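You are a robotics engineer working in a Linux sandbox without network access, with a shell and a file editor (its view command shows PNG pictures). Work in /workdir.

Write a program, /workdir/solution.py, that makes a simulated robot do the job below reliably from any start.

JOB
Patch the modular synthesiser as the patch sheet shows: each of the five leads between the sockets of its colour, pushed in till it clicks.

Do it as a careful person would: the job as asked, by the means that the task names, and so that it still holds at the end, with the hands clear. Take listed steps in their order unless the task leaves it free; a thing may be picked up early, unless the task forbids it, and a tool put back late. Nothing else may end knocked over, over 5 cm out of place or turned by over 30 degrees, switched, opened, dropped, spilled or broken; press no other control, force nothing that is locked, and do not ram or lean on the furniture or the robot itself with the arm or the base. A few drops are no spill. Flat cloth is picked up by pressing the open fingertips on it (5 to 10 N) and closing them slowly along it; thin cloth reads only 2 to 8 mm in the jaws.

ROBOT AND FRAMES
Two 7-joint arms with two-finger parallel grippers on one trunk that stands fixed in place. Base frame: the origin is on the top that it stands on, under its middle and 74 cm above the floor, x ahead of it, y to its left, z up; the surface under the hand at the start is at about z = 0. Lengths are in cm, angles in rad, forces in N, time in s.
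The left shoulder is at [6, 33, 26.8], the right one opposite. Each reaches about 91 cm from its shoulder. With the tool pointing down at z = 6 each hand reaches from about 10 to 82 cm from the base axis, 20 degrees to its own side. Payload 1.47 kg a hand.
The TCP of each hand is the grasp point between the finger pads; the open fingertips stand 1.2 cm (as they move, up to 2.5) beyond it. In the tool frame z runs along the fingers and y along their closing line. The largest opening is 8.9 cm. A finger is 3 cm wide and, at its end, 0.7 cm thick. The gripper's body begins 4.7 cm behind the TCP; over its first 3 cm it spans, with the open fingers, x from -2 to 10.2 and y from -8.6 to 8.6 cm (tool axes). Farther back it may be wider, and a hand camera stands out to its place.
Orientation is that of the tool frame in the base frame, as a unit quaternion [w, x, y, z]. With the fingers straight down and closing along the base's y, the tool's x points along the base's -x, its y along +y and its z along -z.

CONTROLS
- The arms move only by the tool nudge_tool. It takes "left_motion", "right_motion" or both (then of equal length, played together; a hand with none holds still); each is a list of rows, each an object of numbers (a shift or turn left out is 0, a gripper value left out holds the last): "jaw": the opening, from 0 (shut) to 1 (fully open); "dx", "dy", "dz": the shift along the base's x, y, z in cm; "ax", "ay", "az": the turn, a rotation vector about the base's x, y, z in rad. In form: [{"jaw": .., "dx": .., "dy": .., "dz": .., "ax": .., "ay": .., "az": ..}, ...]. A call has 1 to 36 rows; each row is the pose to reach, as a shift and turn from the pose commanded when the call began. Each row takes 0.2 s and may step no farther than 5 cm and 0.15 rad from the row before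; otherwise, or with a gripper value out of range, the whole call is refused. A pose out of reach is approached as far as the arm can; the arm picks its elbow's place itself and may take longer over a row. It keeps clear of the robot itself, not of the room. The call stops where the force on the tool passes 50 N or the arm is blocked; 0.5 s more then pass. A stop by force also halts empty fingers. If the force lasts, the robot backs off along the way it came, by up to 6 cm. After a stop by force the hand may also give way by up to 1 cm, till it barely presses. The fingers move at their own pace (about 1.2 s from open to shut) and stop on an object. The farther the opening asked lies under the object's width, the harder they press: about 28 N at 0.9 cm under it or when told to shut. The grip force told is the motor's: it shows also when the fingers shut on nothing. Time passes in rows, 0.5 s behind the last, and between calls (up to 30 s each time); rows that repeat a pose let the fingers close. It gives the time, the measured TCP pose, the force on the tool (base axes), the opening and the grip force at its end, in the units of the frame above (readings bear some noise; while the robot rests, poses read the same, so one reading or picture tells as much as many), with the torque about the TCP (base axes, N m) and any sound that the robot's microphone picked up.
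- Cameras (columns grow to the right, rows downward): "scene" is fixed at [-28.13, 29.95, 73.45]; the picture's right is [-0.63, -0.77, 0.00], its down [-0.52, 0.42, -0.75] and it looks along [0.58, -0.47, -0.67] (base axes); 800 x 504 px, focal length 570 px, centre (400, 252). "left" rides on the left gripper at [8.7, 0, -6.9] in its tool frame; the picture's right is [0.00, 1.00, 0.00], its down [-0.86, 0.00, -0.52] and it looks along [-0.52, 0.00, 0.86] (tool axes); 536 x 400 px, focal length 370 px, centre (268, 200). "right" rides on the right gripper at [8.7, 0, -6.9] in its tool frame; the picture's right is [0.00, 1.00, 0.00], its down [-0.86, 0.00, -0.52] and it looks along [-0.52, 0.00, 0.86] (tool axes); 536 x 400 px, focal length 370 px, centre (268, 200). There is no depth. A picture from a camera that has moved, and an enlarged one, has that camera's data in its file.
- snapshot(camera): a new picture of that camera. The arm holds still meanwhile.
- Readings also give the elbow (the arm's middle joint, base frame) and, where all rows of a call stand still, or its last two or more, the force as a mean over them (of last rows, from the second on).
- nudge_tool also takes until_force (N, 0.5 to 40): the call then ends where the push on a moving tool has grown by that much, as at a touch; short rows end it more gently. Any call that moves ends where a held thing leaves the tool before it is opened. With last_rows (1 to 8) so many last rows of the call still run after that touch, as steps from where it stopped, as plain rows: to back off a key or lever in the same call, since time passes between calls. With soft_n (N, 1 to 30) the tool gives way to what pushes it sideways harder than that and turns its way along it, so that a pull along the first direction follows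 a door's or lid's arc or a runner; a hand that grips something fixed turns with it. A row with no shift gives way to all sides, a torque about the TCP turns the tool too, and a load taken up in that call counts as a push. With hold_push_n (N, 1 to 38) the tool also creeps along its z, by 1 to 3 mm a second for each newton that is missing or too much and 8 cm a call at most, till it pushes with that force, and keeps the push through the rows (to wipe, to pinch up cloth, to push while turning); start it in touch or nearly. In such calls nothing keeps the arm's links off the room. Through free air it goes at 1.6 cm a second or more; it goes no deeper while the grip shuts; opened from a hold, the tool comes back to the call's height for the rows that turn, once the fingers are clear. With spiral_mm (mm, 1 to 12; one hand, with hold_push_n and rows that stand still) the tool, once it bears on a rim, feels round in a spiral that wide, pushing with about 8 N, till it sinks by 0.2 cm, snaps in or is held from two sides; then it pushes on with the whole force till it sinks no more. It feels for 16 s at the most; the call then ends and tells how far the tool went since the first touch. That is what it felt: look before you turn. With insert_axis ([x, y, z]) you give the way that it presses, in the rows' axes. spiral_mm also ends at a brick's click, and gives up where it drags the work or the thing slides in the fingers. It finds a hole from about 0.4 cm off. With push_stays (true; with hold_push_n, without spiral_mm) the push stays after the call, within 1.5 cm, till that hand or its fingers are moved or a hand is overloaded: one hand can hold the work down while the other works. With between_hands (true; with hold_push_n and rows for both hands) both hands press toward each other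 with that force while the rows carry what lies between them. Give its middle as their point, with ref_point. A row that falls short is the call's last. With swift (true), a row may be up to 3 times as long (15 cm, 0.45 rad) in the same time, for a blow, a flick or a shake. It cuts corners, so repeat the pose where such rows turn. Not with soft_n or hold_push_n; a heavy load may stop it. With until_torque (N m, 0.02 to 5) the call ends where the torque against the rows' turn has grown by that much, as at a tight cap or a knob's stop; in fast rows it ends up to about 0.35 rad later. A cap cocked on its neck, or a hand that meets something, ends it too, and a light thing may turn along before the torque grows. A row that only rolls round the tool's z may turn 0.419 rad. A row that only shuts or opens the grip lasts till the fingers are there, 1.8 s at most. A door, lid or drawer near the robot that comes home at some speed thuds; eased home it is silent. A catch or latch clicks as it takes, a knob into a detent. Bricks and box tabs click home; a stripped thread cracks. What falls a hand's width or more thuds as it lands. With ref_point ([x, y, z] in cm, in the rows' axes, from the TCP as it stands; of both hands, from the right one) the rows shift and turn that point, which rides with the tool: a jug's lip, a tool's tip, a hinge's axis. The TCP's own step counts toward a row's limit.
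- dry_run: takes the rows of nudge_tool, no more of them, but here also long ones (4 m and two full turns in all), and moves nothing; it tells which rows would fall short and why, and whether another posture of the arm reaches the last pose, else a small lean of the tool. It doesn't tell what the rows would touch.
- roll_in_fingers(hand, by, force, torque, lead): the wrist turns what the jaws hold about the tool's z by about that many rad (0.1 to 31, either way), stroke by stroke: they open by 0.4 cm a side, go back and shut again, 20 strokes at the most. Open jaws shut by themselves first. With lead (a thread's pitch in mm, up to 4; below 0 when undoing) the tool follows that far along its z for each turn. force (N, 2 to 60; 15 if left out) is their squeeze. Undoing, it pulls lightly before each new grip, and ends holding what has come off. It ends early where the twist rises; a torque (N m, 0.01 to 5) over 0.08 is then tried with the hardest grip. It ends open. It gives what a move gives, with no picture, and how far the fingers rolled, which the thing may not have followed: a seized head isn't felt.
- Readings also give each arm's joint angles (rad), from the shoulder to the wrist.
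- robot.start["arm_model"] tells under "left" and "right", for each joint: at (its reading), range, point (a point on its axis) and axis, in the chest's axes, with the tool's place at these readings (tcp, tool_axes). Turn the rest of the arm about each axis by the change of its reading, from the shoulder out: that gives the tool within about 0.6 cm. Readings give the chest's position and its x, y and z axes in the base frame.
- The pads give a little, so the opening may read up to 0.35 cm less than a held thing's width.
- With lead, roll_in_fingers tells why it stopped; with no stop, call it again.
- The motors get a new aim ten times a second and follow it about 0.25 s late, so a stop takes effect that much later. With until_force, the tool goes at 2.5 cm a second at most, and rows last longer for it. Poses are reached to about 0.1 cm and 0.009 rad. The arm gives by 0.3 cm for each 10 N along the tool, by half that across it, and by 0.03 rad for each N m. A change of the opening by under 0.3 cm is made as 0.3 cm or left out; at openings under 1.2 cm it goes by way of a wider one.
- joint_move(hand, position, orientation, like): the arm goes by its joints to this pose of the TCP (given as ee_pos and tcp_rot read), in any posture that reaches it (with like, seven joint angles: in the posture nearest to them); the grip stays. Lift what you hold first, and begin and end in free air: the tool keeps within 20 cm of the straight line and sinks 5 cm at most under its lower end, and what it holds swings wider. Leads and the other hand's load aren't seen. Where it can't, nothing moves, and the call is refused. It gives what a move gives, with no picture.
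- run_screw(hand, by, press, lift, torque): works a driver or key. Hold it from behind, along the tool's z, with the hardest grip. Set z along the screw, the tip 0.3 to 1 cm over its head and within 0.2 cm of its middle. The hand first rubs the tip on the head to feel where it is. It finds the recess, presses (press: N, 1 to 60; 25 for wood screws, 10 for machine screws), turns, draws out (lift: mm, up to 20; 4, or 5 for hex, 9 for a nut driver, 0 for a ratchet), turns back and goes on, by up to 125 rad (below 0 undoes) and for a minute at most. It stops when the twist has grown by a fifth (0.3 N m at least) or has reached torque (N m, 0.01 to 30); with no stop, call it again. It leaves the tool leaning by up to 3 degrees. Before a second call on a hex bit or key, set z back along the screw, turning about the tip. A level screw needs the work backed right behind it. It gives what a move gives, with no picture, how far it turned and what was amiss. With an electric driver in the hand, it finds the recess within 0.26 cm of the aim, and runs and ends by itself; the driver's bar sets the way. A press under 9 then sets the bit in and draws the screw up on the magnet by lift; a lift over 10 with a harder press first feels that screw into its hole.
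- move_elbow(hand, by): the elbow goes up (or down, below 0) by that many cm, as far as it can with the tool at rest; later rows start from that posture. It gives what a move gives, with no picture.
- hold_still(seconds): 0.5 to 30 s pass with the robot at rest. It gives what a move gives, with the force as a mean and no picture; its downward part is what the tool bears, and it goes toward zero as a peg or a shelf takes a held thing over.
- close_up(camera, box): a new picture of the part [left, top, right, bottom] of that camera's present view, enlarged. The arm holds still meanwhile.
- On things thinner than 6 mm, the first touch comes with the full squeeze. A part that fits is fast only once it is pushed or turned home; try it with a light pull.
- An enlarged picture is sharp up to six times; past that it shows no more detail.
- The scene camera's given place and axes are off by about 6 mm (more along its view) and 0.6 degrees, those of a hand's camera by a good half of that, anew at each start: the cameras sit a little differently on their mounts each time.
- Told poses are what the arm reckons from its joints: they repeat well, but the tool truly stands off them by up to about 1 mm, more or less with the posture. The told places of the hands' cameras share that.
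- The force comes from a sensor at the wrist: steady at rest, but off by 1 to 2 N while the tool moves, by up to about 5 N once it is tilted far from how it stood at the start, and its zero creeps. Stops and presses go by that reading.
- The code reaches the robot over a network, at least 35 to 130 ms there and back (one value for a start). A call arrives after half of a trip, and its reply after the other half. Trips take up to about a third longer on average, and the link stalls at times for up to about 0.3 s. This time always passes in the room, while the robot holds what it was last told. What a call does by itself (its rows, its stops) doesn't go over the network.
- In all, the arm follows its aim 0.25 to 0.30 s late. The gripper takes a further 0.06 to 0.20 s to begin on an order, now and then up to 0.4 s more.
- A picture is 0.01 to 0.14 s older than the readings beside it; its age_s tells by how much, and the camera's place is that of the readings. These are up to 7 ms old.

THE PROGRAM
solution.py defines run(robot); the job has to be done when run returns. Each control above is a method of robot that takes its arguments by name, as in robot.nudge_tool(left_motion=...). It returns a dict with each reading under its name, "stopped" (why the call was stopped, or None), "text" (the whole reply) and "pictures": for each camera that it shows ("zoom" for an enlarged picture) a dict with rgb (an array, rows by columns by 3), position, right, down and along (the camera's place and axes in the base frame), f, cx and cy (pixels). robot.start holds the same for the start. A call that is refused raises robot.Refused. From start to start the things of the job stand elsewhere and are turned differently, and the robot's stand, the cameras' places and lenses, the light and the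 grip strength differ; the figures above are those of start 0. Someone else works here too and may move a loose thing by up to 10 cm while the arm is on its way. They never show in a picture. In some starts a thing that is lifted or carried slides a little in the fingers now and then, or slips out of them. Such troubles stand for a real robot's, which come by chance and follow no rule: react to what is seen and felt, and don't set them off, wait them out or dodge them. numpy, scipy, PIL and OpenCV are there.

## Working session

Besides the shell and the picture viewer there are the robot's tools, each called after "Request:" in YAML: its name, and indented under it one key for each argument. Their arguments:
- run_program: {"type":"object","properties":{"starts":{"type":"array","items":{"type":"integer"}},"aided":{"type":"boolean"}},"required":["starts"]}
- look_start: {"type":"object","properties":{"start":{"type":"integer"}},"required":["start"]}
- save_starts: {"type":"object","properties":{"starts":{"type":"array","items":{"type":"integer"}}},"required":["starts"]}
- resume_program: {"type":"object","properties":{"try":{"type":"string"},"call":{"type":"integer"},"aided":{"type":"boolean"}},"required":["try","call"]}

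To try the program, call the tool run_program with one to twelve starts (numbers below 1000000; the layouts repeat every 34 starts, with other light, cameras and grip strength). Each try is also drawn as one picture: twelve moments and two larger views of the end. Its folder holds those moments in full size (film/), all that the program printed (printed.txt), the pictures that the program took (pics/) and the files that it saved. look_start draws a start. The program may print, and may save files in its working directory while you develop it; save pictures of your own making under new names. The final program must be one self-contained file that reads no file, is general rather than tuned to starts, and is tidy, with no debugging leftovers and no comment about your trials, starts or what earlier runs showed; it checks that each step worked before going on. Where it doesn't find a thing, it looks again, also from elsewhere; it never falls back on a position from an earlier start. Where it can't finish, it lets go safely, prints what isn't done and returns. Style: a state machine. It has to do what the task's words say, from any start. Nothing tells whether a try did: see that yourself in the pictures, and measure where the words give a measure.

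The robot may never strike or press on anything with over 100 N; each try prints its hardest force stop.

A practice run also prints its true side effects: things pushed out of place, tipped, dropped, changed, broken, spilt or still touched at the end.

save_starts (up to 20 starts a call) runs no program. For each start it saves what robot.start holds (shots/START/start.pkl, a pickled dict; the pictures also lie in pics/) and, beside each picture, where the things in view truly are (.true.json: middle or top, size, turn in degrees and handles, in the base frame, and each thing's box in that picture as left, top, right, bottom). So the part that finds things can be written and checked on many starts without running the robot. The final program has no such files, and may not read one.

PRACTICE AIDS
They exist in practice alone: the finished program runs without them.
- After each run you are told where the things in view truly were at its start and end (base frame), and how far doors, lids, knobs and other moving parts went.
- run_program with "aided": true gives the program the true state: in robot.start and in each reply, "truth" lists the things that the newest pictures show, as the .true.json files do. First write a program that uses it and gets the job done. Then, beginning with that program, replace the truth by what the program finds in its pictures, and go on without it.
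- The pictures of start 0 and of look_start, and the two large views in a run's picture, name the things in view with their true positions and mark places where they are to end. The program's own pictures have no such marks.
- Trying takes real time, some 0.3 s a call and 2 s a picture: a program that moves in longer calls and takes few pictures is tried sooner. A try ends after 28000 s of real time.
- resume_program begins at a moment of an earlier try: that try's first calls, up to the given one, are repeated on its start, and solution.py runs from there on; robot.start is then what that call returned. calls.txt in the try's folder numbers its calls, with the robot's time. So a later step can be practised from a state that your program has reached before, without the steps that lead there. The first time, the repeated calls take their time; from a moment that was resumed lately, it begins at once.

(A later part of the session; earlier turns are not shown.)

```bash
cd /workdir && cat src/f_plug.py src/g_eyes.py
```

```text
# ------------------------------------------------------------ finding plugs

# Hue and strength of each lead's colour, in the plane of log colours across grey.
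CHROMA = np.array([[1, -1, 0], [1, 1, -2]]).T / np.sqrt([2, 6])
TINTS = {"red": (33, 0.7), "yellow": (82, 0.8), "green": (168, 0.42), "blue": (-116, 0.6)}


class Plug:
    """The middle of a plug barrel's front face, and the way its pin points."""

    def __init__(self, front, axis, score=0.0):
        self.front, self.axis, self.score = np.asarray(front, float), unit(axis), score
        self.neighbours = set()

    def along(self, distance):
        return self.front + distance * self.axis

    def in_tool(self, pose):
        return Plug(to_tool(pose, self.front), self.axis @ axes_of(pose), self.score)

    def in_base(self, pose):
        return Plug(to_base(pose, self.front), axes_of(pose) @ self.axis, self.score)


def colour_cast(views):
    """The gains of a camera's channels, from pictures of mostly grey things."""
    pixels = np.concatenate([v.rgb[::4, ::4].reshape(-1, 3) for v in views])
    pixels = pixels[pixels.min(1) > 40]
    return np.median(pixels / pixels.mean(1, keepdims=True), 0).astype(np.float32)


def ink_of(view, colour, scale):
    """How well each pixel matches a lead's colour, from 0 to 1."""
    logs = np.log(cv2.GaussianBlur(view.rgb / view.cast, (0, 0), max(0.5, 0.015 * scale)) + 12)
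    a, b = np.moveaxis(logs @ CHROMA, -1, 0)
    strength = np.hypot(a, b)
    if colour == "white":
        light = logs.mean(-1)
        small = cv2.resize(light, None, fx=2.5 / scale, fy=2.5 / scale, interpolation=cv2.INTER_AREA)
        ground = cv2.resize(ndimage.median_filter(small, 13, mode="reflect"), light.shape[::-1])
        ink = np.clip((light - ground) / 0.4, 0, 1) * np.clip((0.26 - strength) / 0.12, 0, 1)
    else:
        hue, full = TINTS[colour]
        off = np.abs(wrap(np.degrees(np.arctan2(b, a)) - hue))
        ink = np.minimum(strength / full, 1) * np.clip((30 - off) / 14, 0, 1)
    return ink.astype(np.float32)


def outline():
    """Points of a plug's outline: part, place along the axis, radius, angle round the axis, rounding."""
    rear, end = -BARREL_LENGTH, -BARREL_LENGTH - GUARD_LENGTH
    arc = np.radians([30, 43, 56, 68, 112, 124, 137, 150])
    parts = []
    for angle in (0.0, np.pi):
        parts.append([(-t, BARREL_RADIUS, angle, 0) for t in np.linspace(0.1, 1.95, 9)])
        parts.append([(rear - t, 0.385 - 0.14 * t, angle, 0) for t in (0.45, 0.6, 0.75, 0.9)])
        parts.append([(t, PIN_RADIUS, angle, 0) for t in (0.5, 0.65, 0.8, 0.95)])
    parts.append([(0, BARREL_RADIUS, a, 0) for a in arc])  # the far rim of the front face
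    parts.append([(0, BARREL_RADIUS, -a, 0) for a in arc])  # its near rim
    parts.append([(rear + 0.15, BARREL_RADIUS - 0.15, -a, 0.15) for a in np.radians([15, 25, 35, 145, 155, 165])])
    parts.append([(PIN_LENGTH - 0.09, 0, a, 0.09) for a in np.radians([75, 90, 105])])
    parts.append([(rear, 0.385, a, 0) for a in arc[1:-1]])  # the foot of the guard
    parts.append([(end, 0.245, a, 0) for a in arc[2:-2]])  # its end
    return np.array([(k, *point) for k, part in enumerate(parts) for point in part]).T


OUTLINE = outline()
PARTS = np.array([(OUTLINE[0] == k) / (OUTLINE[0] == k).sum() for k in range(12)]).T
SIDES, FAR_RIM, NEAR_RIM, GUARD_RIMS = [0, 3], 6, 7, [10, 11]
INK_WEIGHTS = np.array([1.0, 0.6, 0.0, 1.0, 0.6, 0.0, 1.2, 0.0, 0.8, 0.0, 0.0, 0.0]) / 5.2
EDGE_WEIGHTS = np.array([1.0, 0.5, 0.8, 1.0, 0.5, 0.8, 1.0, 0.0, 0.5, 0.6, 0.0, 0.0]) / 6.7


def outline_pixels(view, fronts, axes):
    """The outline's pixels and outward directions for many plugs at once."""
    _, along, radius, angle, rounding = OUTLINE
    sight = fronts - BARREL_LENGTH / 2 * axes - view.place
    sight /= np.linalg.norm(sight, axis=1, keepdims=True)
    side = np.cross(axes, sight)
    side /= np.linalg.norm(side, axis=1, keepdims=True)
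    ahead = np.cross(sight, side)
    bulge = np.cross(axes, side)
    flat = (bulge * ahead).sum(1, keepdims=True)
    bulge *= np.sign(flat)
    cos, sin = np.cos(angle)[:, None], np.sin(angle)[:, None]
    normals = (np.abs(flat) + 1e-3)[:, None] * cos * side[:, None] + sin * ahead[:, None]
    normals /= np.linalg.norm(normals, axis=-1, keepdims=True)
    points = (fronts[:, None] + along[:, None] * axes[:, None] + rounding[:, None] * normals
              + radius[:, None] * (cos * side[:, None] + sin * bulge[:, None]))
    pixels = view.project(points)
    outward = view.project(points + 1e-3 * normals) - pixels
    return pixels, outward / np.linalg.norm(outward, axis=-1, keepdims=True)


class Likeness:
    """Tells how well plugs of one colour fit a picture."""

    BLURS = (0.16, 0.07, 0.03)

    def __init__(self, view, colour, near, ink=1.0):
        self.view, self.colour, self.ink = view, colour, ink
        self.scale = view.scale(near)
        layers = np.dstack([ink_of(view, colour, self.scale), np.log(view.rgb + 12)])
        self.sigmas = [max(0.5, blur * self.scale) for blur in self.BLURS]
        self.layers = [cv2.GaussianBlur(layers, (0, 0), s) for s in self.sigmas]

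    def __call__(self, fronts, axes, level):
        """The scores of many plugs, at one degree of blur."""
        pixels, outward = outline_pixels(self.view, fronts, axes)
        reach = outward * (self.sigmas[level] + 0.7)
        steps = sample(self.layers[level], pixels - reach) - sample(self.layers[level], pixels + reach)
        steps = np.moveaxis(steps, -1, 0) @ PARTS
        inks, edges = steps[0], np.abs(steps[1:]).max(0)
        if self.colour == "white":  # in the shade, a white face is as grey as the table
            face_shows = ((self.view.place - fronts) * axes).sum(1) > 0
            inks[:, FAR_RIM] = np.maximum(inks[:, FAR_RIM], -inks[:, NEAR_RIM] * face_shows)
            edges[:, FAR_RIM] = np.maximum(edges[:, FAR_RIM], edges[:, NEAR_RIM] * face_shows)
        ink = 0.7 * inks @ INK_WEIGHTS + 0.3 * inks[:, SIDES + [FAR_RIM]].min(1)
        return self.ink * ink + (1 - self.ink / 2) * (edges / (edges + 0.05 + 0.1 * self.ink)) @ EDGE_WEIGHTS

    def edges(self, plug, reach):
        """The picture's edges near a plug's outline: their pixels, directions and weights."""
        pixels, outward = (a[0] for a in outline_pixels(self.view, plug.front[None], plug.axis[None]))
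        offsets = np.arange(-1.5 * reach * self.scale - 3, 1.5 * reach * self.scale + 3, 0.25)
        across = pixels[:, None] + offsets[:, None] * outward[:, None]
        along = 0.03 * self.scale * outward[:, None, ::-1] * (1, -1)
        colours = np.mean([sample(self.view.rgb, across + k * along) for k in (-1, 0, 1)], 0)
        slopes = np.linalg.norm(ndimage.gaussian_filter1d(colours, 3.5, 1, order=1), axis=-1)
        slopes *= 4 / (colours.mean((1, 2))[:, None] + 25)
        peaks = (slopes == ndimage.maximum_filter1d(slopes, 7, 1)) * np.minimum(slopes, 0.1 + 0.2 * slopes)
        best = (peaks * np.exp(-(offsets / (reach * self.scale)) ** 2))[:, 3:-3].argmax(1) + 3
        strength = slopes[np.arange(len(best)), best]
        facing = unit(self.view.place - plug.front) @ plug.axis
        shows = np.select([OUTLINE[0] == NEAR_RIM, np.isin(OUTLINE[0], GUARD_RIMS)],
                          [facing > 0.1, facing < -0.15], True) & self.view.covers(pixels, 4)
        return pixels + offsets[best, None] * outward, outward, shows * strength / (strength + 0.03)


class Family:
    """The plugs near a guess.  `spread` holds the doubt in its place as three vectors, `leans` that in its axis as two."""

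    def __init__(self, guess, spread, leans):
        self.guess, self.spread, self.leans = guess, np.asarray(spread), np.asarray(leans)

    def plugs(self, values):
        axes = self.guess.axis + values[:, 3:] @ self.leans
        axes /= np.linalg.norm(axes, axis=1, keepdims=True)
        return self.guess.along(-BARREL_LENGTH / 2) + values[:, :3] @ self.spread + BARREL_LENGTH / 2 * axes, axes

    def plug(self, values, score=0.0):
        return Plug(*(a[0] for a in self.plugs(values[None])), score)

    def scores(self, likenesses, values, level):
        fronts, axes = self.plugs(values)
        return np.mean([like(fronts, axes, level) for like in likenesses], 0) - 0.004 * (values ** 2).sum(1)

    def search(self, likenesses, draws):
        """The member that fits the pictures best, roughly."""
        random = np.random.default_rng(0)
        values = random.normal(size=(draws, 5))
        best = values[self.scores(likenesses, values, 0).argmax()]
        size = np.r_[np.minimum(1, 0.3 / np.linalg.norm(self.spread, axis=1)),
                     np.minimum(1, 0.15 / np.linalg.norm(self.leans, axis=1))]
        shape = np.diag(size)
        for level in (0, 0, 0, 1, 1, 1, 1, 2, 2, 2, 2):
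            values = best + random.normal(size=(200, 5)) @ shape
            top = values[np.argsort(-self.scores(likenesses, values, level))[:25]]
            shape = np.linalg.cholesky((top - best).T @ (top - best) / 25 + np.diag(0.04 * size) ** 2).T
            best = top.mean(0)
        return best

    def polish(self, likenesses, values):
        """Draw a member onto the pictures' edges.  Gives it, and how much of its outline lies on them."""
        def misses(values):
            fronts, axes = self.plugs(values[None])
            return np.concatenate([((outline_pixels(like.view, fronts, axes)[0][0] - pixels) * outward).sum(1) / like.scale
                                   for like, (pixels, outward, _) in zip(likenesses, edges)])

        for reach in (0.1, 0.07, 0.05, 0.04, 0.04):
            edges = [like.edges(self.plug(values), reach) for like in likenesses]
            strengths = np.concatenate([weights for _, _, weights in edges])
            slopes = np.array([misses(values + 0.01 * step) - misses(values) for step in np.eye(5)]).T / 0.01
            miss, change = misses(values), np.zeros(5)
            for _ in range(5):
                weights = strengths / (1 + ((miss + slopes @ change) / (0.35 * reach)) ** 2) ** 2 / 0.03 ** 2
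                change = -np.linalg.solve(slopes.T * weights @ slopes + np.eye(5), slopes.T * weights @ miss + values)
            values = values + change
        support = (strengths / (1 + (misses(values) / 0.015) ** 2)).sum() - 0.15 * values @ values
        return values, support / len(strengths)

    def fit(self, likenesses, draws, starts=()):
        """The member that fits the pictures best.  The polishing also sets out from those in `starts`."""
        rough = self.search(likenesses, draws)
        values, support = max((self.polish(likenesses, rough + change) for change in (0, *starts)),
                              key=lambda fit: fit[1])
        return self.plug(values, self.scores(likenesses, values[None], 2)[0] / 2 + support)


def lying_family(guess, doubt):
    """The plugs that lie about level near a guess."""
    across = np.cross(UP, guess.axis)
    return Family(guess, [doubt * guess.axis, doubt * across, 0.07 * UP], [0.25 * across, 0.04 * UP])


def fit_airborne(likenesses, guess, doubt):
    across = unit(np.cross(guess.axis, (1, 0, 0)))
    family = Family(guess, np.diag(doubt), 0.1 * np.array([across, np.cross(guess.axis, across)]))
    return family.fit(likenesses, int(400 + 1500 * np.prod(doubt)), np.r_[np.eye(5)[3:], -np.eye(5)[3:]])


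def fit_held(like, held, pose, tip_level):
    """Fit a plug between the pads of a hand, in that hand's frame."""
    closing = np.array([0.0, 1.0, 0.0])
    steady, doubt = unit(held.along(PIN_LENGTH) - like.view.place), 0.08
    if tip_level is not None:
        sight, steady, doubt = steady, UP @ axes_of(pose), 0.02
        rise = tip_level - to_base(pose, held.along(PIN_LENGTH))[2]
        held = Plug(held.front + sight * rise / (sight @ steady), held.axis)
    family = Family(held, [doubt * steady, 0.05 * closing, 0.3 * np.cross(steady, closing)],
                    [0.015 * closing, 0.15 * np.cross(held.axis, closing)])
    return family.fit([like], 600, np.outer((-3, -2, -1.2, -0.6, 0.6, 1.2), (0, 0, 0, 0, 1)))


def fit_lying(like, guess):
    family = lying_family(guess, 0.2)
    values = family.search([like], 100)
    return family.plug(values, family.scores([like], values[None], 2)[0])


def search_lying(view, colour, level=0.0):
    """The plugs of one colour that a picture shows lying on a level surface, best first."""
    z = level + BARREL_RADIUS
    near = view.on_level(view.centre, z)
    like = Likeness(view, colour, near)
    density = 5
    grid = level_grid((-6, 50), (near[1] - 36, near[1] + 36), z, density)
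    ink = view.sample(grid, like.layers[2][..., 0]) * view.shows(grid, 4)
    r, _ = polar_grid(2.2, density)
    blobs = mean_under(ink, r < 0.55) - mean_under(ink, r > 1.5)
    peaks = np.argwhere((blobs == ndimage.maximum_filter(blobs, 11)) & (blobs > 0.25))
    axes = np.array([heading(a) for a in range(0, 360, 12) for _ in range(5)])
    slides = np.tile(np.linspace(-0.6, 0.6, 5), 30)[:, None] + BARREL_LENGTH / 2
    found = []
    for i, j in sorted(peaks, key=lambda p: -blobs[tuple(p)])[:10]:
        fronts = grid[i, j] + slides * axes
        scores = like(fronts, axes, 1)
        if scores.max() > 0.25:
            first = Plug(fronts[scores.argmax()], axes[scores.argmax()])
            plug = fit_lying(like, first)
            found.append(facing(like, plug))
    return sorted(found, key=lambda plug: -plug.score)


def facing(like, plug):
    """The plug or its reverse, whichever has the cord behind it."""
    reverse = Plug(plug.along(-BARREL_LENGTH), -plug.axis)
    across = unit(np.cross(UP, plug.axis))

    def cord(option):
        lengths = np.linspace(0.3, 3.2, 12)[:, None, None]
        fan = option.along(-BARREL_LENGTH - lengths) + lengths * np.linspace(-0.3, 0.3, 9)[:, None] * across
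        return like.view.sample(fan, like.layers[2][..., 0]).mean(0).max()

    return plug if cord(plug) >= cord(reverse) else fit_lying(like, reverse)


def tangles(view, plugs):
    """Which leads lie over which, as (upper, lower) pairs.  Also notes the leads beside each pin."""
    near = view.on_level(view.centre, 0.0)
    density = 8
    grid = level_grid((0, 48), (near[1] - 30, near[1] + 30), 0.35, density)
    inks = {colour: ink_of(view, colour, view.scale(near)) for colour in plugs}
    masks = {}
    for colour, found in plugs.items():
        marks, _ = ndimage.label((view.sample(grid, inks[colour]) > 0.4) & view.shows(grid), np.ones((3, 3)))
        close = np.zeros(marks.shape, bool)
        for plug in found:
            close |= np.linalg.norm(grid - plug.along(-8), axis=-1) < 9
        sizes = np.bincount(marks.ravel())
        masks[colour] = (close & (marks > 0) & (sizes[marks] > 12)).astype(np.uint8)
        for plug in found:
            across = np.cross(UP, plug.axis)
            spots = np.array([plug.along(t) + s * across for t in np.arange(0.3, 3.4, 0.15)
                              for s in np.arange(-1.7, 1.8, 0.15) if abs(s) > 0.4 or t > 1.9])
            plug.neighbours = {other for other in plugs if (view.sample(spots, inks[other]) > 0.5).sum() > 8}
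    disc = (polar_grid(1.0, density)[0] <= 1.0).astype(np.uint8)
    gaps = {c: cv2.morphologyEx(mask, cv2.MORPH_CLOSE, disc) > mask for c, mask in masks.items()}
    cover = {(a, b): int((gaps[b] & (masks[a] > 0)).sum()) for a, b in itertools.permutations(masks, 2)}
    return {(a, b) for (a, b), area in cover.items() if area > max(2, 1.5 * cover[b, a])}


# ------------------------------------------------------------------ looking

FINGERS_ROW = 235  # below this row of a hand's picture, the fingers hide things


class Eyes:
    """Takes pictures with the hands' cameras and finds the things of the job in them."""

    def __init__(self, arms, room):
        self.arms, self.room = arms, room
        self.mounts = {h: np.zeros(6) for h in HANDS}
        self.casts = dict.fromkeys(HANDS)
        self.lenses = {h: View(arms.robot.start["pictures"][h], h).in_tool(arms.pose[h]) for h in HANDS}

    def look(self, hand, at=None, width=None):
        """A picture from a hand; with `at`, enlarged to that width round that point."""
        if at is None:
            picture = self.arms.call("snapshot", camera=hand)["pictures"][hand]
        else:
            lens, point = self.lenses[hand], to_tool(self.arms.pose[hand], at)
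            size = np.array(lens.rgb.shape[1::-1])
            half = size / 2 * min(1, width * lens.scale(point) / size[0])
            middle = np.clip(lens.project(point), half, size - half)
            box = np.r_[middle - half, middle + half].round().astype(int).tolist()
            picture = self.arms.call("close_up", camera=hand, box=box)["pictures"]["zoom"]
        return View(picture, hand, self.mounts[hand], self.casts[hand])

    def views_from(self, hand, poses):
        """Pictures from those of the poses that the hand can get to."""
        if self.arms.width[hand] < OPENING - 0.5:
            self.arms.grip(hand, OPENING)
        for pose in poses:
            if self.arms.travel(hand, pose):
                yield self.look(hand)

    def find_synth(self, hand):
        poses = [camera_pose([24, y, PANEL_Z], 50, 0, tilt)
                 for y, tilt in ((-7, -22), (-22, -22), (8, -22), (-7, -30))]
        for view in self.views_from(hand, poses):
            if self.place_synth(view, 0.5):
                return view
        raise Trouble("the synthesiser is not to be seen")

    def place_synth(self, view, least_score, taken=()):
        """Search a whole picture for the synthesiser.  Tells whether it was found."""
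        frame, score = search_synth(view)
        if score < least_score:
            return False
        rings = {i: pixel for i, pixel in spot_rings(view, frame).items() if i not in taken}
        self.room.synth = fit_synth([(view, rings)], frame)[0] if len(rings) >= 3 else frame
        return True

    def follow_synth(self, view, taken):
        """Make sure that the synthesiser still stands where it did, and refine its place."""
        free = [i for i, socket in enumerate(self.room.synth.to_base(SOCKETS, PANEL_Z))
                if i not in taken and view.shows(socket, 20) and view.project(socket)[1] < FINGERS_ROW]
        rings = {i: pixel for i, pixel in spot_rings(view, self.room.synth).items() if i in free}
        if len(rings) < max(2, 0.4 * len(free)):
            return False
        frame, _, agreeing = fit_synth([(view, rings)], self.room.synth)
        if agreeing < max(2, 0.4 * len(free)):
            return False
        if agreeing >= 4:
            self.room.synth = frame
        return True

    def calibrate(self, hand):
        """Find how a camera sits on its mount, from the sockets seen from several sides."""
        side, middle = SIDE[hand], self.room.synth.to_base((-1, 0), PANEL_Z)
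        poses = [camera_pose(middle, distance, azimuth, tilt) for azimuth, tilt, distance in (
            (-90 * side, -5, 20), (-45 * side, -31, 36), (0, -25, 24), (90 * side, 0, 24), (180 * side, 0, 30))]
        views = []
        for view in self.views_from(hand, poses):
            if not self.follow_synth(view, ()):
                raise Trouble("the synthesiser has moved")
            views.append(view)
        sightings = [(view, spot_rings(view, self.room.synth)) for view in views]
        frame, mounts, agreeing = fit_synth(sightings, self.room.synth, {hand: self.mounts[hand]})
        if len(views) < 2 or agreeing < 0.8 * sum(len(rings) for _, rings in sightings):
            raise Trouble(f"the {hand} camera could not be calibrated")
        self.room.synth, self.mounts[hand], self.casts[hand] = frame, mounts[hand], colour_cast(views)

    def read_patch(self, hand):
        """The two sockets of each colour, as the patch sheet shows them."""
        y = self.room.synth.origin[1]
        poses = [camera_pose([42, y + aside, 16], distance, 180, tilt)
                 for aside, distance, tilt in ((0, 34, 28), (-9, 36, 24), (9, 36, 24), (0, 40, 15))]
        for view in self.views_from(hand, poses):
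            reading = read_sheet(view)
            if reading:
                self.room.sheet, patch = reading
                return patch
        raise Trouble("the patch sheet could not be read")

    def table_views(self, hand):
        """Pictures of the table on one hand's side of the synthesiser."""
        side, y = SIDE[hand], self.room.synth.origin[1]
        return self.views_from(hand, [camera_pose([x, y + side * aside, 0], 42, azimuth * side, -25)
                                      for x, aside, azimuth in ((22, 25, 90), (22, 44, 90), (22, 33, 0),
                                                                (16, 20, 0), (30, 28, 45))])

    def panel_views(self, hand):
        """Pictures of the whole panel from above."""
        middle = self.room.synth.to_base((-1, 0), PANEL_Z)
        return self.views_from(hand, [camera_pose(middle, 42, azimuth * SIDE[hand], tilt)
                                      for azimuth, tilt in ((0, -22), (-60, -10), (60, -10))])

    def free_sockets(self, view, seated):
        """Those of the sockets that should hold a plug which a picture shows empty."""
        rings = spot_rings(view, self.room.synth, 0.4)
        empty = set()
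        for index in set(rings) & set(seated):
            barrel = self.room.synth.to_base(SOCKETS[index], PANEL_Z) + np.linspace(0.5, 2, 6)[:, None] * UP
            if view.sample(barrel, ink_of(view, seated[index], view.scale(barrel[0]))).mean() < 0.3:
                empty.add(index)
        return empty

    def lying_plugs(self, view, colour):
        least = 0.8 if colour == "white" else 0.66
        return [plug for plug in search_lying(view, colour)
                if plug.score > least and not self.room.hides(view.place, plug.along(-BARREL_LENGTH / 2))]

    def refine_lying(self, hand, colour, plug, earlier=()):
        """A closer fit of a lying plug (None if it is not there), and what it rests on."""
        like = Likeness(self.look(hand, plug.along(-0.5), 12), colour, plug.front)
        fitted = lying_family(plug, 0.4).fit([like], 600, np.outer((0.5, 1.0, 1.5), (1, 0, 0, 0, 0)))
        if fitted.score < 0.5:
            return None, like
        if earlier and np.linalg.norm(fitted.front - plug.front) < 0.4:
            family = lying_family(fitted, 0.2)
            fitted = family.plug(family.polish([like, *earlier], np.zeros(5))[0], fitted.score)
        return fitted, like

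    def plug_in_air(self, hand, colour, guess, poses, doubt, earlier=()):
        """Fit a plug to pictures from some poses.  Gives it and the pictures' likenesses."""
        likenesses = list(earlier)
        for pose in poses:
            self.arms.move({hand: pose}, rest=1)
            view = self.look(hand, guess.along(-1.2), 11 + 3 * doubt[0])
            likenesses.append(Likeness(view, colour, guess.front, 0.3 if colour == "white" else 1.0))
        plug = fit_airborne(likenesses, guess, doubt)
        if plug.score < 0.45:
            raise Trouble(f"the {colour} plug is not to be seen")
        return plug, likenesses

    def held_plug(self, hand, colour, held, tip_level=None):
        """Where a plug sits in the fingers, and the picture.

        One camera tells its distance poorly; the height of its tip, if known, settles that.
        """
        pose = self.arms.pose[hand]
        view = self.look(hand, to_base(pose, held.along(-0.3)), 9.0)
        like = Likeness(view.in_tool(pose), colour, held.front, 0.0 if colour == "white" else 0.5)
        return fit_held(like, held, pose, tip_level), view

    def socket_place(self, view, index):
        """Where a socket is by a close picture, or else by the synthesiser's frame."""
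        rings = spot_rings(view, self.room.synth, 0.6)
        if index in rings:
            return view.on_level(rings[index], PANEL_Z)
        return self.room.synth.to_base(SOCKETS[index], PANEL_Z)
```

```bash
cd /workdir && cat src/h_plan.py dev.py
```

```text
# ----------------------------------------------------------------- planning

PIN_JAW, BARREL_JAW, CATCH_JAW, LOOK_JAW = 2.0, 2.6, 3.4, 5.0
LIFT_Z, HANG_Z = 42.0, 52.0
# Where the free plug hangs: this far behind the holder's TCP and this far below it.
HANG_BACK, HANG_DOWN = 11.4, 30.3
CATCH_SLANT, TAKE_SLANT = 24.0, 15.0


def pin_grip(plug, skew, tilt):
    """The pose that pinches a lying plug's pin, with the camera beyond its tip."""
    level = heading(azimuth_of(plug.axis))
    room = 0.14 + BARREL_RADIUS * (np.sin(np.radians(abs(skew))) + np.tan(np.radians(-tilt)))
    point = plug.front + room * level
    height = max(0.5, plug.along(PIN_LENGTH / 2)[2])
    return pose_at(np.r_[point[:2], height], azimuth_of(level) + skew, tilt,
                   ref=(-FINGER_HALF, 0, FINGER_REACH - min(0.48, height - 0.14)))


def side_grip(plug, skew, tilt):
    """The pose that takes a lying plug across its barrel."""
    middle = plug.along(-BARREL_LENGTH / 2)
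    corner = np.r_[middle[:2], max(0.15, middle[2] - 0.48)]
    return pose_at(corner, azimuth_of(plug.axis) + skew, tilt, ref=(FINGER_HALF * np.sign(tilt), 0, FINGER_REACH))


def barrel_grip(plug, azimuth, slant, twist=0.0):
    """The pose that takes a plug from behind, slanted so that its cord passes the hand."""
    closing = heading(azimuth - 90)
    closing = turn(np.radians(twist) * plug.axis) @ unit(closing - (closing @ plug.axis) * plug.axis)
    outward = np.cross(closing, plug.axis)
    sin, cos = np.sin(np.radians(slant)), np.cos(np.radians(slant))
    axes = np.c_[sin * plug.axis + cos * outward, closing, cos * plug.axis - sin * outward]
    aside = 0.5 * (slant >= CATCH_SLANT)
    ends = plug.along(-(FINGER_HALF + aside) * sin - 0.2)
    return np.r_[ends - axes @ (-aside, 0, FINGER_REACH), angles_of(axes, azimuth)]


def between_pads(plug):
    """A plug in the tool's frame, once the fingers have centred it."""
    return Plug(plug.front * [1, 0, 1], plug.axis * [1, 0, 1])


def held_at(slant):
    plug = Plug(np.zeros(3), -UP)
    return plug.in_tool(barrel_grip(plug, 0, slant))


def upright(held, front, azimuth):
    """The pose that holds a plug upright with its barrel's front at a point."""
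    return pose_at(front, azimuth, np.degrees(np.arctan2(held.axis[0], held.axis[2])), ref=held.front)


def backed(pose, x=0.0, y=0.0, z=0.0):
    """A pose shifted along the tool's own axes."""
    return np.r_[to_base(pose, (x, y, z)), pose[3:]]


def hanging_from(pose):
    return Plug(pose[:3] - HANG_BACK * heading(pose[3]) - HANG_DOWN * UP, -UP)


def table_approach(grip, back):
    """The poses from which a lying plug is looked at, and the grip itself."""
    return [shifted(grip, 12 * UP - back * heading(grip[3])), shifted(grip, 5.5 * UP), grip]


def catch_approach(grip):
    """The poses from which a hanging plug is looked at, and the grip itself."""
    ahead = heading(grip[3])
    return [shifted(backed(grip, y=y), 3 * ahead + 8 * UP) for y in (-4.5, 4.5)] \
        + [shifted(grip, 3.5 * ahead + 1.5 * UP), grip]


def take_approach(grip):
    """The way to a plug in the other hand: two of its poses are for looking."""
    return [backed(grip, y=y, z=z) for y, z in ((-3, -9), (-3, -4.5), (3, -4.5), (0, -3.5), (0, 0))]


def first(options):
    return next(iter(options), None)


class Planner:
    """Chooses poses that the arms reach and that keep clear of things."""

    def __init__(self, arms, room):
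        self.arms, self.room = arms, room

    def socket(self, index, height=0.0):
        return self.room.synth.to_base(SOCKETS[index], PANEL_Z + height)

    # Plugs on the table.

    def seizing(self, hand, grip, jaw):
        """The posture in which a hand begins its way to a grip on the table, or None."""
        for back in (4, 0):
            above, *down = table_approach(grip, back)
            for start, _ in self.arms.stances(hand, above, self.arms.home, down, jaw):
                return start
        return None

    def pinch(self, holder, plug):
        """The cost of the best pinch of a lying plug's pin, its angles and its posture, or None."""
        for cost, angles in sorted((abs(skew) / 10 - tilt / 6, (skew, tilt))
                                   for skew in (0, 9, -9, 16, -16) for tilt in (0, -8)):
            start = self.seizing(holder, pin_grip(plug, *angles), PIN_JAW)
            if start is not None:
                return cost, angles, start
        return None

    def clamp(self, hand, plug):
        """The same for a grip on its barrel."""
        for cost, angles in sorted((abs(wrap(2 * skew)) / 25 + abs(tilt) / 30 + (skew > 90) / 2, (skew, tilt))
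                                   for skew in (0, 12, -12, 180, 192, 168) for tilt in (0, -25, -38, -52, 25)):
            start = self.seizing(hand, side_grip(plug, *angles), BARREL_JAW)
            if start is not None:
                return cost, angles, start
        return None

    def places(self, near, holders, others):
        """Places near a plug, best first, where it could lie so that a holder can pinch its pin."""
        others = np.array([p.along(-d) for p in others for d in range(-1, 15, 2)] + [(0, 0, 99)])
        options = []
        for x, aside, spin in itertools.product(range(16, 32, 3), range(-27, 28, 3), (0, 25, -25, 50, -50)):
            laid = Plug((x, near.front[1] + aside, BARREL_RADIUS + 0.1), heading(azimuth_of(near.axis) + spin))
            line = laid.along(np.array([[3], [0], [-3], [-6], [-9]]))
            case = box_distance(self.room.synth.to_local(line), np.r_[-CASE_HALF, -9], np.r_[CASE_HALF, 9])
            if case.min() > 3.5 and self.room.sheet_distance(line).min() > 2 and abs(laid.front[1]) < 53:
                crowding = max(0, 4.5 - ball_distance(line[:3], np.zeros(3), others, 0))
                options.append((np.linalg.norm(laid.front - near.front) / 8 + abs(spin) / 40 + crowding, spin, laid))
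        for _, spin, laid in sorted(options, key=lambda option: option[0])[:200]:
            if any(all(self.seizing(h, shifted(pin_grip(laid, skew, 0), (-1, aside, 0)), PIN_JAW) is not None
                       for skew, aside in ((8, 1), (-8, -1))) for h in holders):
                yield spin, laid

    def clearing(self, hand, held, holders, others):
        """Steps that move a plug, just taken from the table, to such a place."""
        here = self.arms.pose[hand]
        for spin, laid in self.places(held.in_base(here), holders, others):
            down = pose_at(laid.front, here[3] + spin, *here[4:], ref=held.front)
            for height in (3.0, 8.0):
                steps = [shifted(here, height * UP), shifted(down, height * UP), down]
                if self.arms.can_follow(hand, steps + [shifted(down, 12 * UP)]):
                    return steps
        raise Trouble("there is no place to lay the plug down")

    def laying(self, hand, held, others):
        """The posture from which a lead that hangs from a hand is laid out on the table, and the steps."""
        side = SIDE[hand]
        near = Plug((22, self.room.synth.origin[1] + 26 * side, 0), (0, -side, 0))
        for _, laid in self.places(near, HANDS, others):
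            down = pose_at(laid.front + 0.5 * UP, azimuth_of(laid.axis), -45, ref=held.front)
            steps = [shifted(down, 22 * UP - 13 * laid.axis), shifted(down, 3 * UP), down]
            above = np.r_[steps[0][:2], LIFT_Z, down[3], 0, 0]
            for start, _ in self.arms.stances(hand, above, self.arms.q, steps + [shifted(down, 12 * UP)]):
                return start, steps
        raise Trouble("there is no place to lay the lead down")

    def lift(self, hand, straight=False):
        """The pose to which a hand draws a lead up."""
        here, shoulder = self.arms.pose[hand], self.arms.chain[hand].shoulder
        x = here[0] if straight else 22
        places = sorted(itertools.product((x, x - 4, x + 4, x + 8), here[1] + np.arange(-36, 37, 6)),
                        key=lambda p: abs(p[0] - x) + abs(p[1] - here[1]))
        for place, share in itertools.product(places, (0, 1)):
            swing = wrap(azimuth_of(place - shoulder[:2]) - azimuth_of(here[:3] - shoulder))
            goal = np.r_[place, LIFT_Z, here[3] + share * swing, 0, 0]
            if self.arms.can_follow(hand, [goal]):
                return goal
        raise Trouble("there is no way to lift the lead")

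    # Plugs in the hands.

    def azimuths(self, socket, held, mate, taken):
        """Azimuths for pushing a plug home, best first, with its cord leading toward `mate`."""
        ideal = azimuth_of(self.socket(socket) - mate)
        cords = np.array([self.socket(i, h) for i in taken for h in (1, 3, 5, 7, 9)]).reshape(-1, 3)
        options = []
        for off in (0, 20, -20, 40, -40, 55, -55, 70, -70):
            pose = upright(held, self.socket(socket), ideal + off)
            balls = to_base(pose, HAND_BALLS[:, :3] + np.outer(HAND_BALLS[:, 4], [0, BARREL_JAW, 0]))
            gaps = np.linalg.norm(balls[:, None] - cords, axis=-1) - HAND_BALLS[:, 3:4] - 0.6
            crowding = np.maximum(0, 1.5 - gaps.min(0)).reshape(-1, 5).max(1).sum()
            options.append((abs(off) / 60 + crowding, ideal + off))
        return [azimuth for _, azimuth in sorted(options)]

    def descent(self, socket, held, azimuth, heights):
        """The poses down to a socket, and those that leave it again."""
        poses = [upright(held, self.socket(socket, height), azimuth) for height in heights]
        return poses + retreat(poses[-1])

    def carries(self, holder, socket, held, taken, q, margin=0.1):
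        """Steps of both hands to the first socket, and the postures after them."""
        inserter, side = OTHER[holder], SIDE[holder]
        jaws = {holder: 0.4, inserter: BARREL_JAW}
        for azimuth in self.azimuths(socket, held, self.socket(socket) + (0, side, 0), taken):
            poses = self.descent(socket, held, azimuth, (18, 8, 0))
            if not self.arms.trace([{inserter: pose} for pose in poses], {inserter: q[inserter]}, jaws, margin):
                continue
            for tilt, toward in itertools.product((0, 25), 90 * side + np.array([0, 20, -20, 40, -40])):
                escort = np.r_[self.socket(socket, 28.5 - tilt / 6) + 11.5 * heading(toward), toward, tilt, 0]
                steps = [{inserter: pose, holder: shifted(escort, lift * UP)}
                         for pose, lift in zip(poses, (14, 4, 0, 0, 0))]
                last = abs(wrap(toward - azimuth - 180)) <= 72 and self.arms.trace(steps, q, jaws, margin)
                if last:
                    yield steps, last
                    break

    def catches(self, holder, ends, taken, pinched):
        """The holder's pose and both postures for catching the free plug, with all that follows in reach."""
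        arms, inserter, side = self.arms, OTHER[holder], SIDE[holder]
        best = np.clip(self.room.synth.origin[1] + 12 * side, -14, 22)
        escort = np.r_[self.socket(ends[0], 25) + (0, 11.5 * side, 0), 90 * side, 25, 0]
        if not any(first(self.takes(holder, ends, taken, pinched, {holder: q}))
                   for q, _ in arms.stances(holder, escort, {})):
            return
        for aside, (azimuth, toward) in itertools.product(
                (0, -6, 6, -12, 12, -20, 20), ((-90, 90), (-65, 90), (-90, 65), (-65, 65))):
            hang = np.r_[(22, best + side * aside, HANG_Z) + HANG_BACK * heading(side * toward), side * toward, 0, 0]
            look, *then = catch_approach(barrel_grip(hanging_from(hang), side * azimuth, CATCH_SLANT))
            holding = first(arms.stances(holder, hang, arms.home))
            catching = holding and first(arms.stances(inserter, look, {holder: holding[0]}, then, CATCH_JAW))
            if catching:
                q = {holder: holding[0], inserter: catching[1]}
                carry = first(self.carries(holder, ends[0], held_at(CATCH_SLANT), taken, q, 0.25))
                if carry and first(self.takes(holder, ends, taken, pinched, carry[1])):
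                    yield hang, side * azimuth, {holder: holding[0], inserter: catching[0]}

    def takes(self, holder, ends, taken, pinched, q):
        """Ways to hand the second plug over: the holder's pose, the grip's angles, the inserter's posture."""
        arms, inserter, side = self.arms, OTHER[holder], SIDE[holder]
        for twist, (away, ahead), off in itertools.product((0, 35, -35), ((10, 0), (5, 0), (10, 6)),
                                                           (0, 20, -20, 40, -40)):
            azimuth = 90 * side + off
            place = self.socket(ends[0], 19) + away * heading(azimuth) + (ahead, 0, 0)
            offer = pose_at(place, azimuth, 30, ref=pinched.front)
            offering = arms.trace([{holder: offer}], q, {holder: 0.4}, 0.25)
            if not offering or not arms.trace([{holder: backed(offer, x=3, z=-3)}], offering):
                continue
            start, *then = take_approach(barrel_grip(pinched.in_base(offer), azimuth, TAKE_SLANT, twist))
            for begin, end in arms.stances(inserter, start, offering, then, CATCH_JAW):
                if self.second(inserter, ends, held_at(TAKE_SLANT), taken, {**arms.home, inserter: end}, 0.25):
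                    yield offer, (azimuth, TAKE_SLANT, twist), begin

    def second(self, inserter, ends, held, taken, q, margin=0.1):
        """The poses on the way to the second socket, or None."""
        for azimuth in self.azimuths(ends[1], held, self.socket(ends[0]), {*taken, ends[0]}):
            poses = self.descent(ends[1], held, azimuth, (13, 7, 0))
            if self.arms.trace([{inserter: pose} for pose in poses], q, {inserter: BARREL_JAW}, margin):
                return poses
        return None


def retreat(pose):
    """The poses by which open fingers leave a plug that stands upright."""
    ahead = heading(pose[3])
    return [shifted(pose, 2.5 * ahead + 4 * UP), shifted(pose, 2.5 * ahead + 18 * UP)]

# ---- development wrapper
import pickle,time,traceback,os,re
np.set_printoptions(precision=2,suppress=True,linewidth=170)
import sys,types
_m=sys.modules['solmod']=types.ModuleType('solmod')
for _k,_v in list(globals().items()):
    if isinstance(_v,type) and _v.__module__==Job.__module__ and _k!='Job' or _k=='Job': setattr(_m,_k,_v)
for _k,_v in list(vars(_m).items()):
    if isinstance(_v,type): _v.__module__='solmod'
RESUME=None
SCENES=True
STOP_AFTER=None
LIMIT=2400
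MAXTROUBLE=5
_D=dict(n=0,t=0,truth=[],job=None,pic=0)
_print=print
def say(*a): _print(*a,file=_D['log'],flush=True)
def print(*a): say('!!',*a)
_call=Arms.call
def call(s,control,**k):
    _D['n']+=1
    if time.time()-_D['t0']>LIMIT or _D['n']>900: raise SystemError('watchdog')
    try: r=_call(s,control,**k)
    except Trouble as e: say('   #%d'%_D['n'],e); raise
    _D['t']=r.get('time',_D['t'])
    if r.get('pictures') and 'truth' in r: _D['truth']=r['truth']
    heard=re.findall(r'heard: .*',r['text'])
    if r.get('stopped') or heard or 'hold_push_n' in k:
        h=[h for h in HANDS if h+'_motion' in k]
        say('   #%d'%_D['n'],(r.get('stopped') or '')[:75],heard,[(x,s.pose[x][:3].round(2).tolist(),s.force[x].tolist(),s.width[x]) for x in h])
    _D['last']=r
    return r
Arms.call=call
_look=Eyes.look
def look(s,hand,*a,**k):
    v=_look(s,hand,*a,**k); j=_D['job']; r=_D['last']
    pickle.dump(dict(pictures=r['pictures'],hand=hand,pose=dict(s.arms.pose),width=dict(s.arms.width),mount=s.mounts[hand],cast=s.casts[hand],truth=r.get('truth'),colour=j.colour,state=j.state.name,synth=s.room.synth and (*s.room.synth.origin[:2],s.room.synth.yaw)),open('v%03d_%s_%s.pkl'%(_D['n'],j.state.name.lower(),j.colour),'wb'))
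    return v
Eyes.look=look
def versus(what,colour,p,pose=None):
    if p is None: return say('  ',what,'none')
    T=[t for t in _D['truth'] if t['name']==colour+' mini plug']; q=p if pose is None else p.in_base(pose); txt=''
    if T:
        t=min(T,key=lambda t:np.linalg.norm(t['centre']-q.along(-.9))); e=q.along(-.9)-t['centre']
        txt='err %s tilt %.0f/%d'%(e if pose is None else e@axes_of(pose),np.degrees(np.arccos(-q.axis[2])),t['tilt'])
    say('   #%d %s %.2f'%(_D['n'],what,p.score),p.front,p.axis,txt)
def spy(name,tool=False):
    f=getattr(Eyes,name)
    def g(s,hand,colour,*a,**k):
        r=f(s,hand,colour,*a,**k); versus(name,colour,r[0],s.arms.pose[hand] if tool else None); return r
    setattr(Eyes,name,g)
spy('refine_lying'); spy('plug_in_air'); spy('held_plug',True)
def run(robot):
    _D['log']=open('log.txt','w'); t0=_D['t0']=time.time()
    try:
        if RESUME:
            j,_D['n']=pickle.load(open(RESUME,'rb')); j.arms.robot=robot; j.arms._read(robot.start)
        else: j=Job(robot)
        _D['job']=j; steps=0; tr0=j.troubles
        while j.state is not State.DONE and steps!=STOP_AFTER and j.troubles-tr0<=MAXTROUBLE:
            j.arms.robot=None; pickle.dump((j,_D['n']),open('job%03d.pk'%_D['n'],'wb')); j.arms.robot=robot
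            was=j.state; say('%s #%d t=%.0f real=%.0f'%(was.name,_D['n'],_D['t'],time.time()-t0),j.colour,j.holder,j.target[1] if was in(State.PICK,State.CLEAR) else '')
            j.step(); steps+=1
            if was in(State.SURVEY,State.SEARCH) and j.room.synth: say('  ',j.room.synth.origin,j.room.synth.yaw,j.piles,{c:[(p.front[:2].round().tolist(),*p.neighbours) for p in l] for c,l in j.lying.items()})
            if SCENES and was not in(State.CHOOSE,State.SURVEY): j.arms.call('snapshot',camera='scene')
        say('END',len(j.seated),j.seated,_D['t'],time.time()-t0); _print('END',len(j.seated),'troubles',j.troubles)
    except Exception: say(traceback.format_exc()[-900:]); _print('EXC')
```

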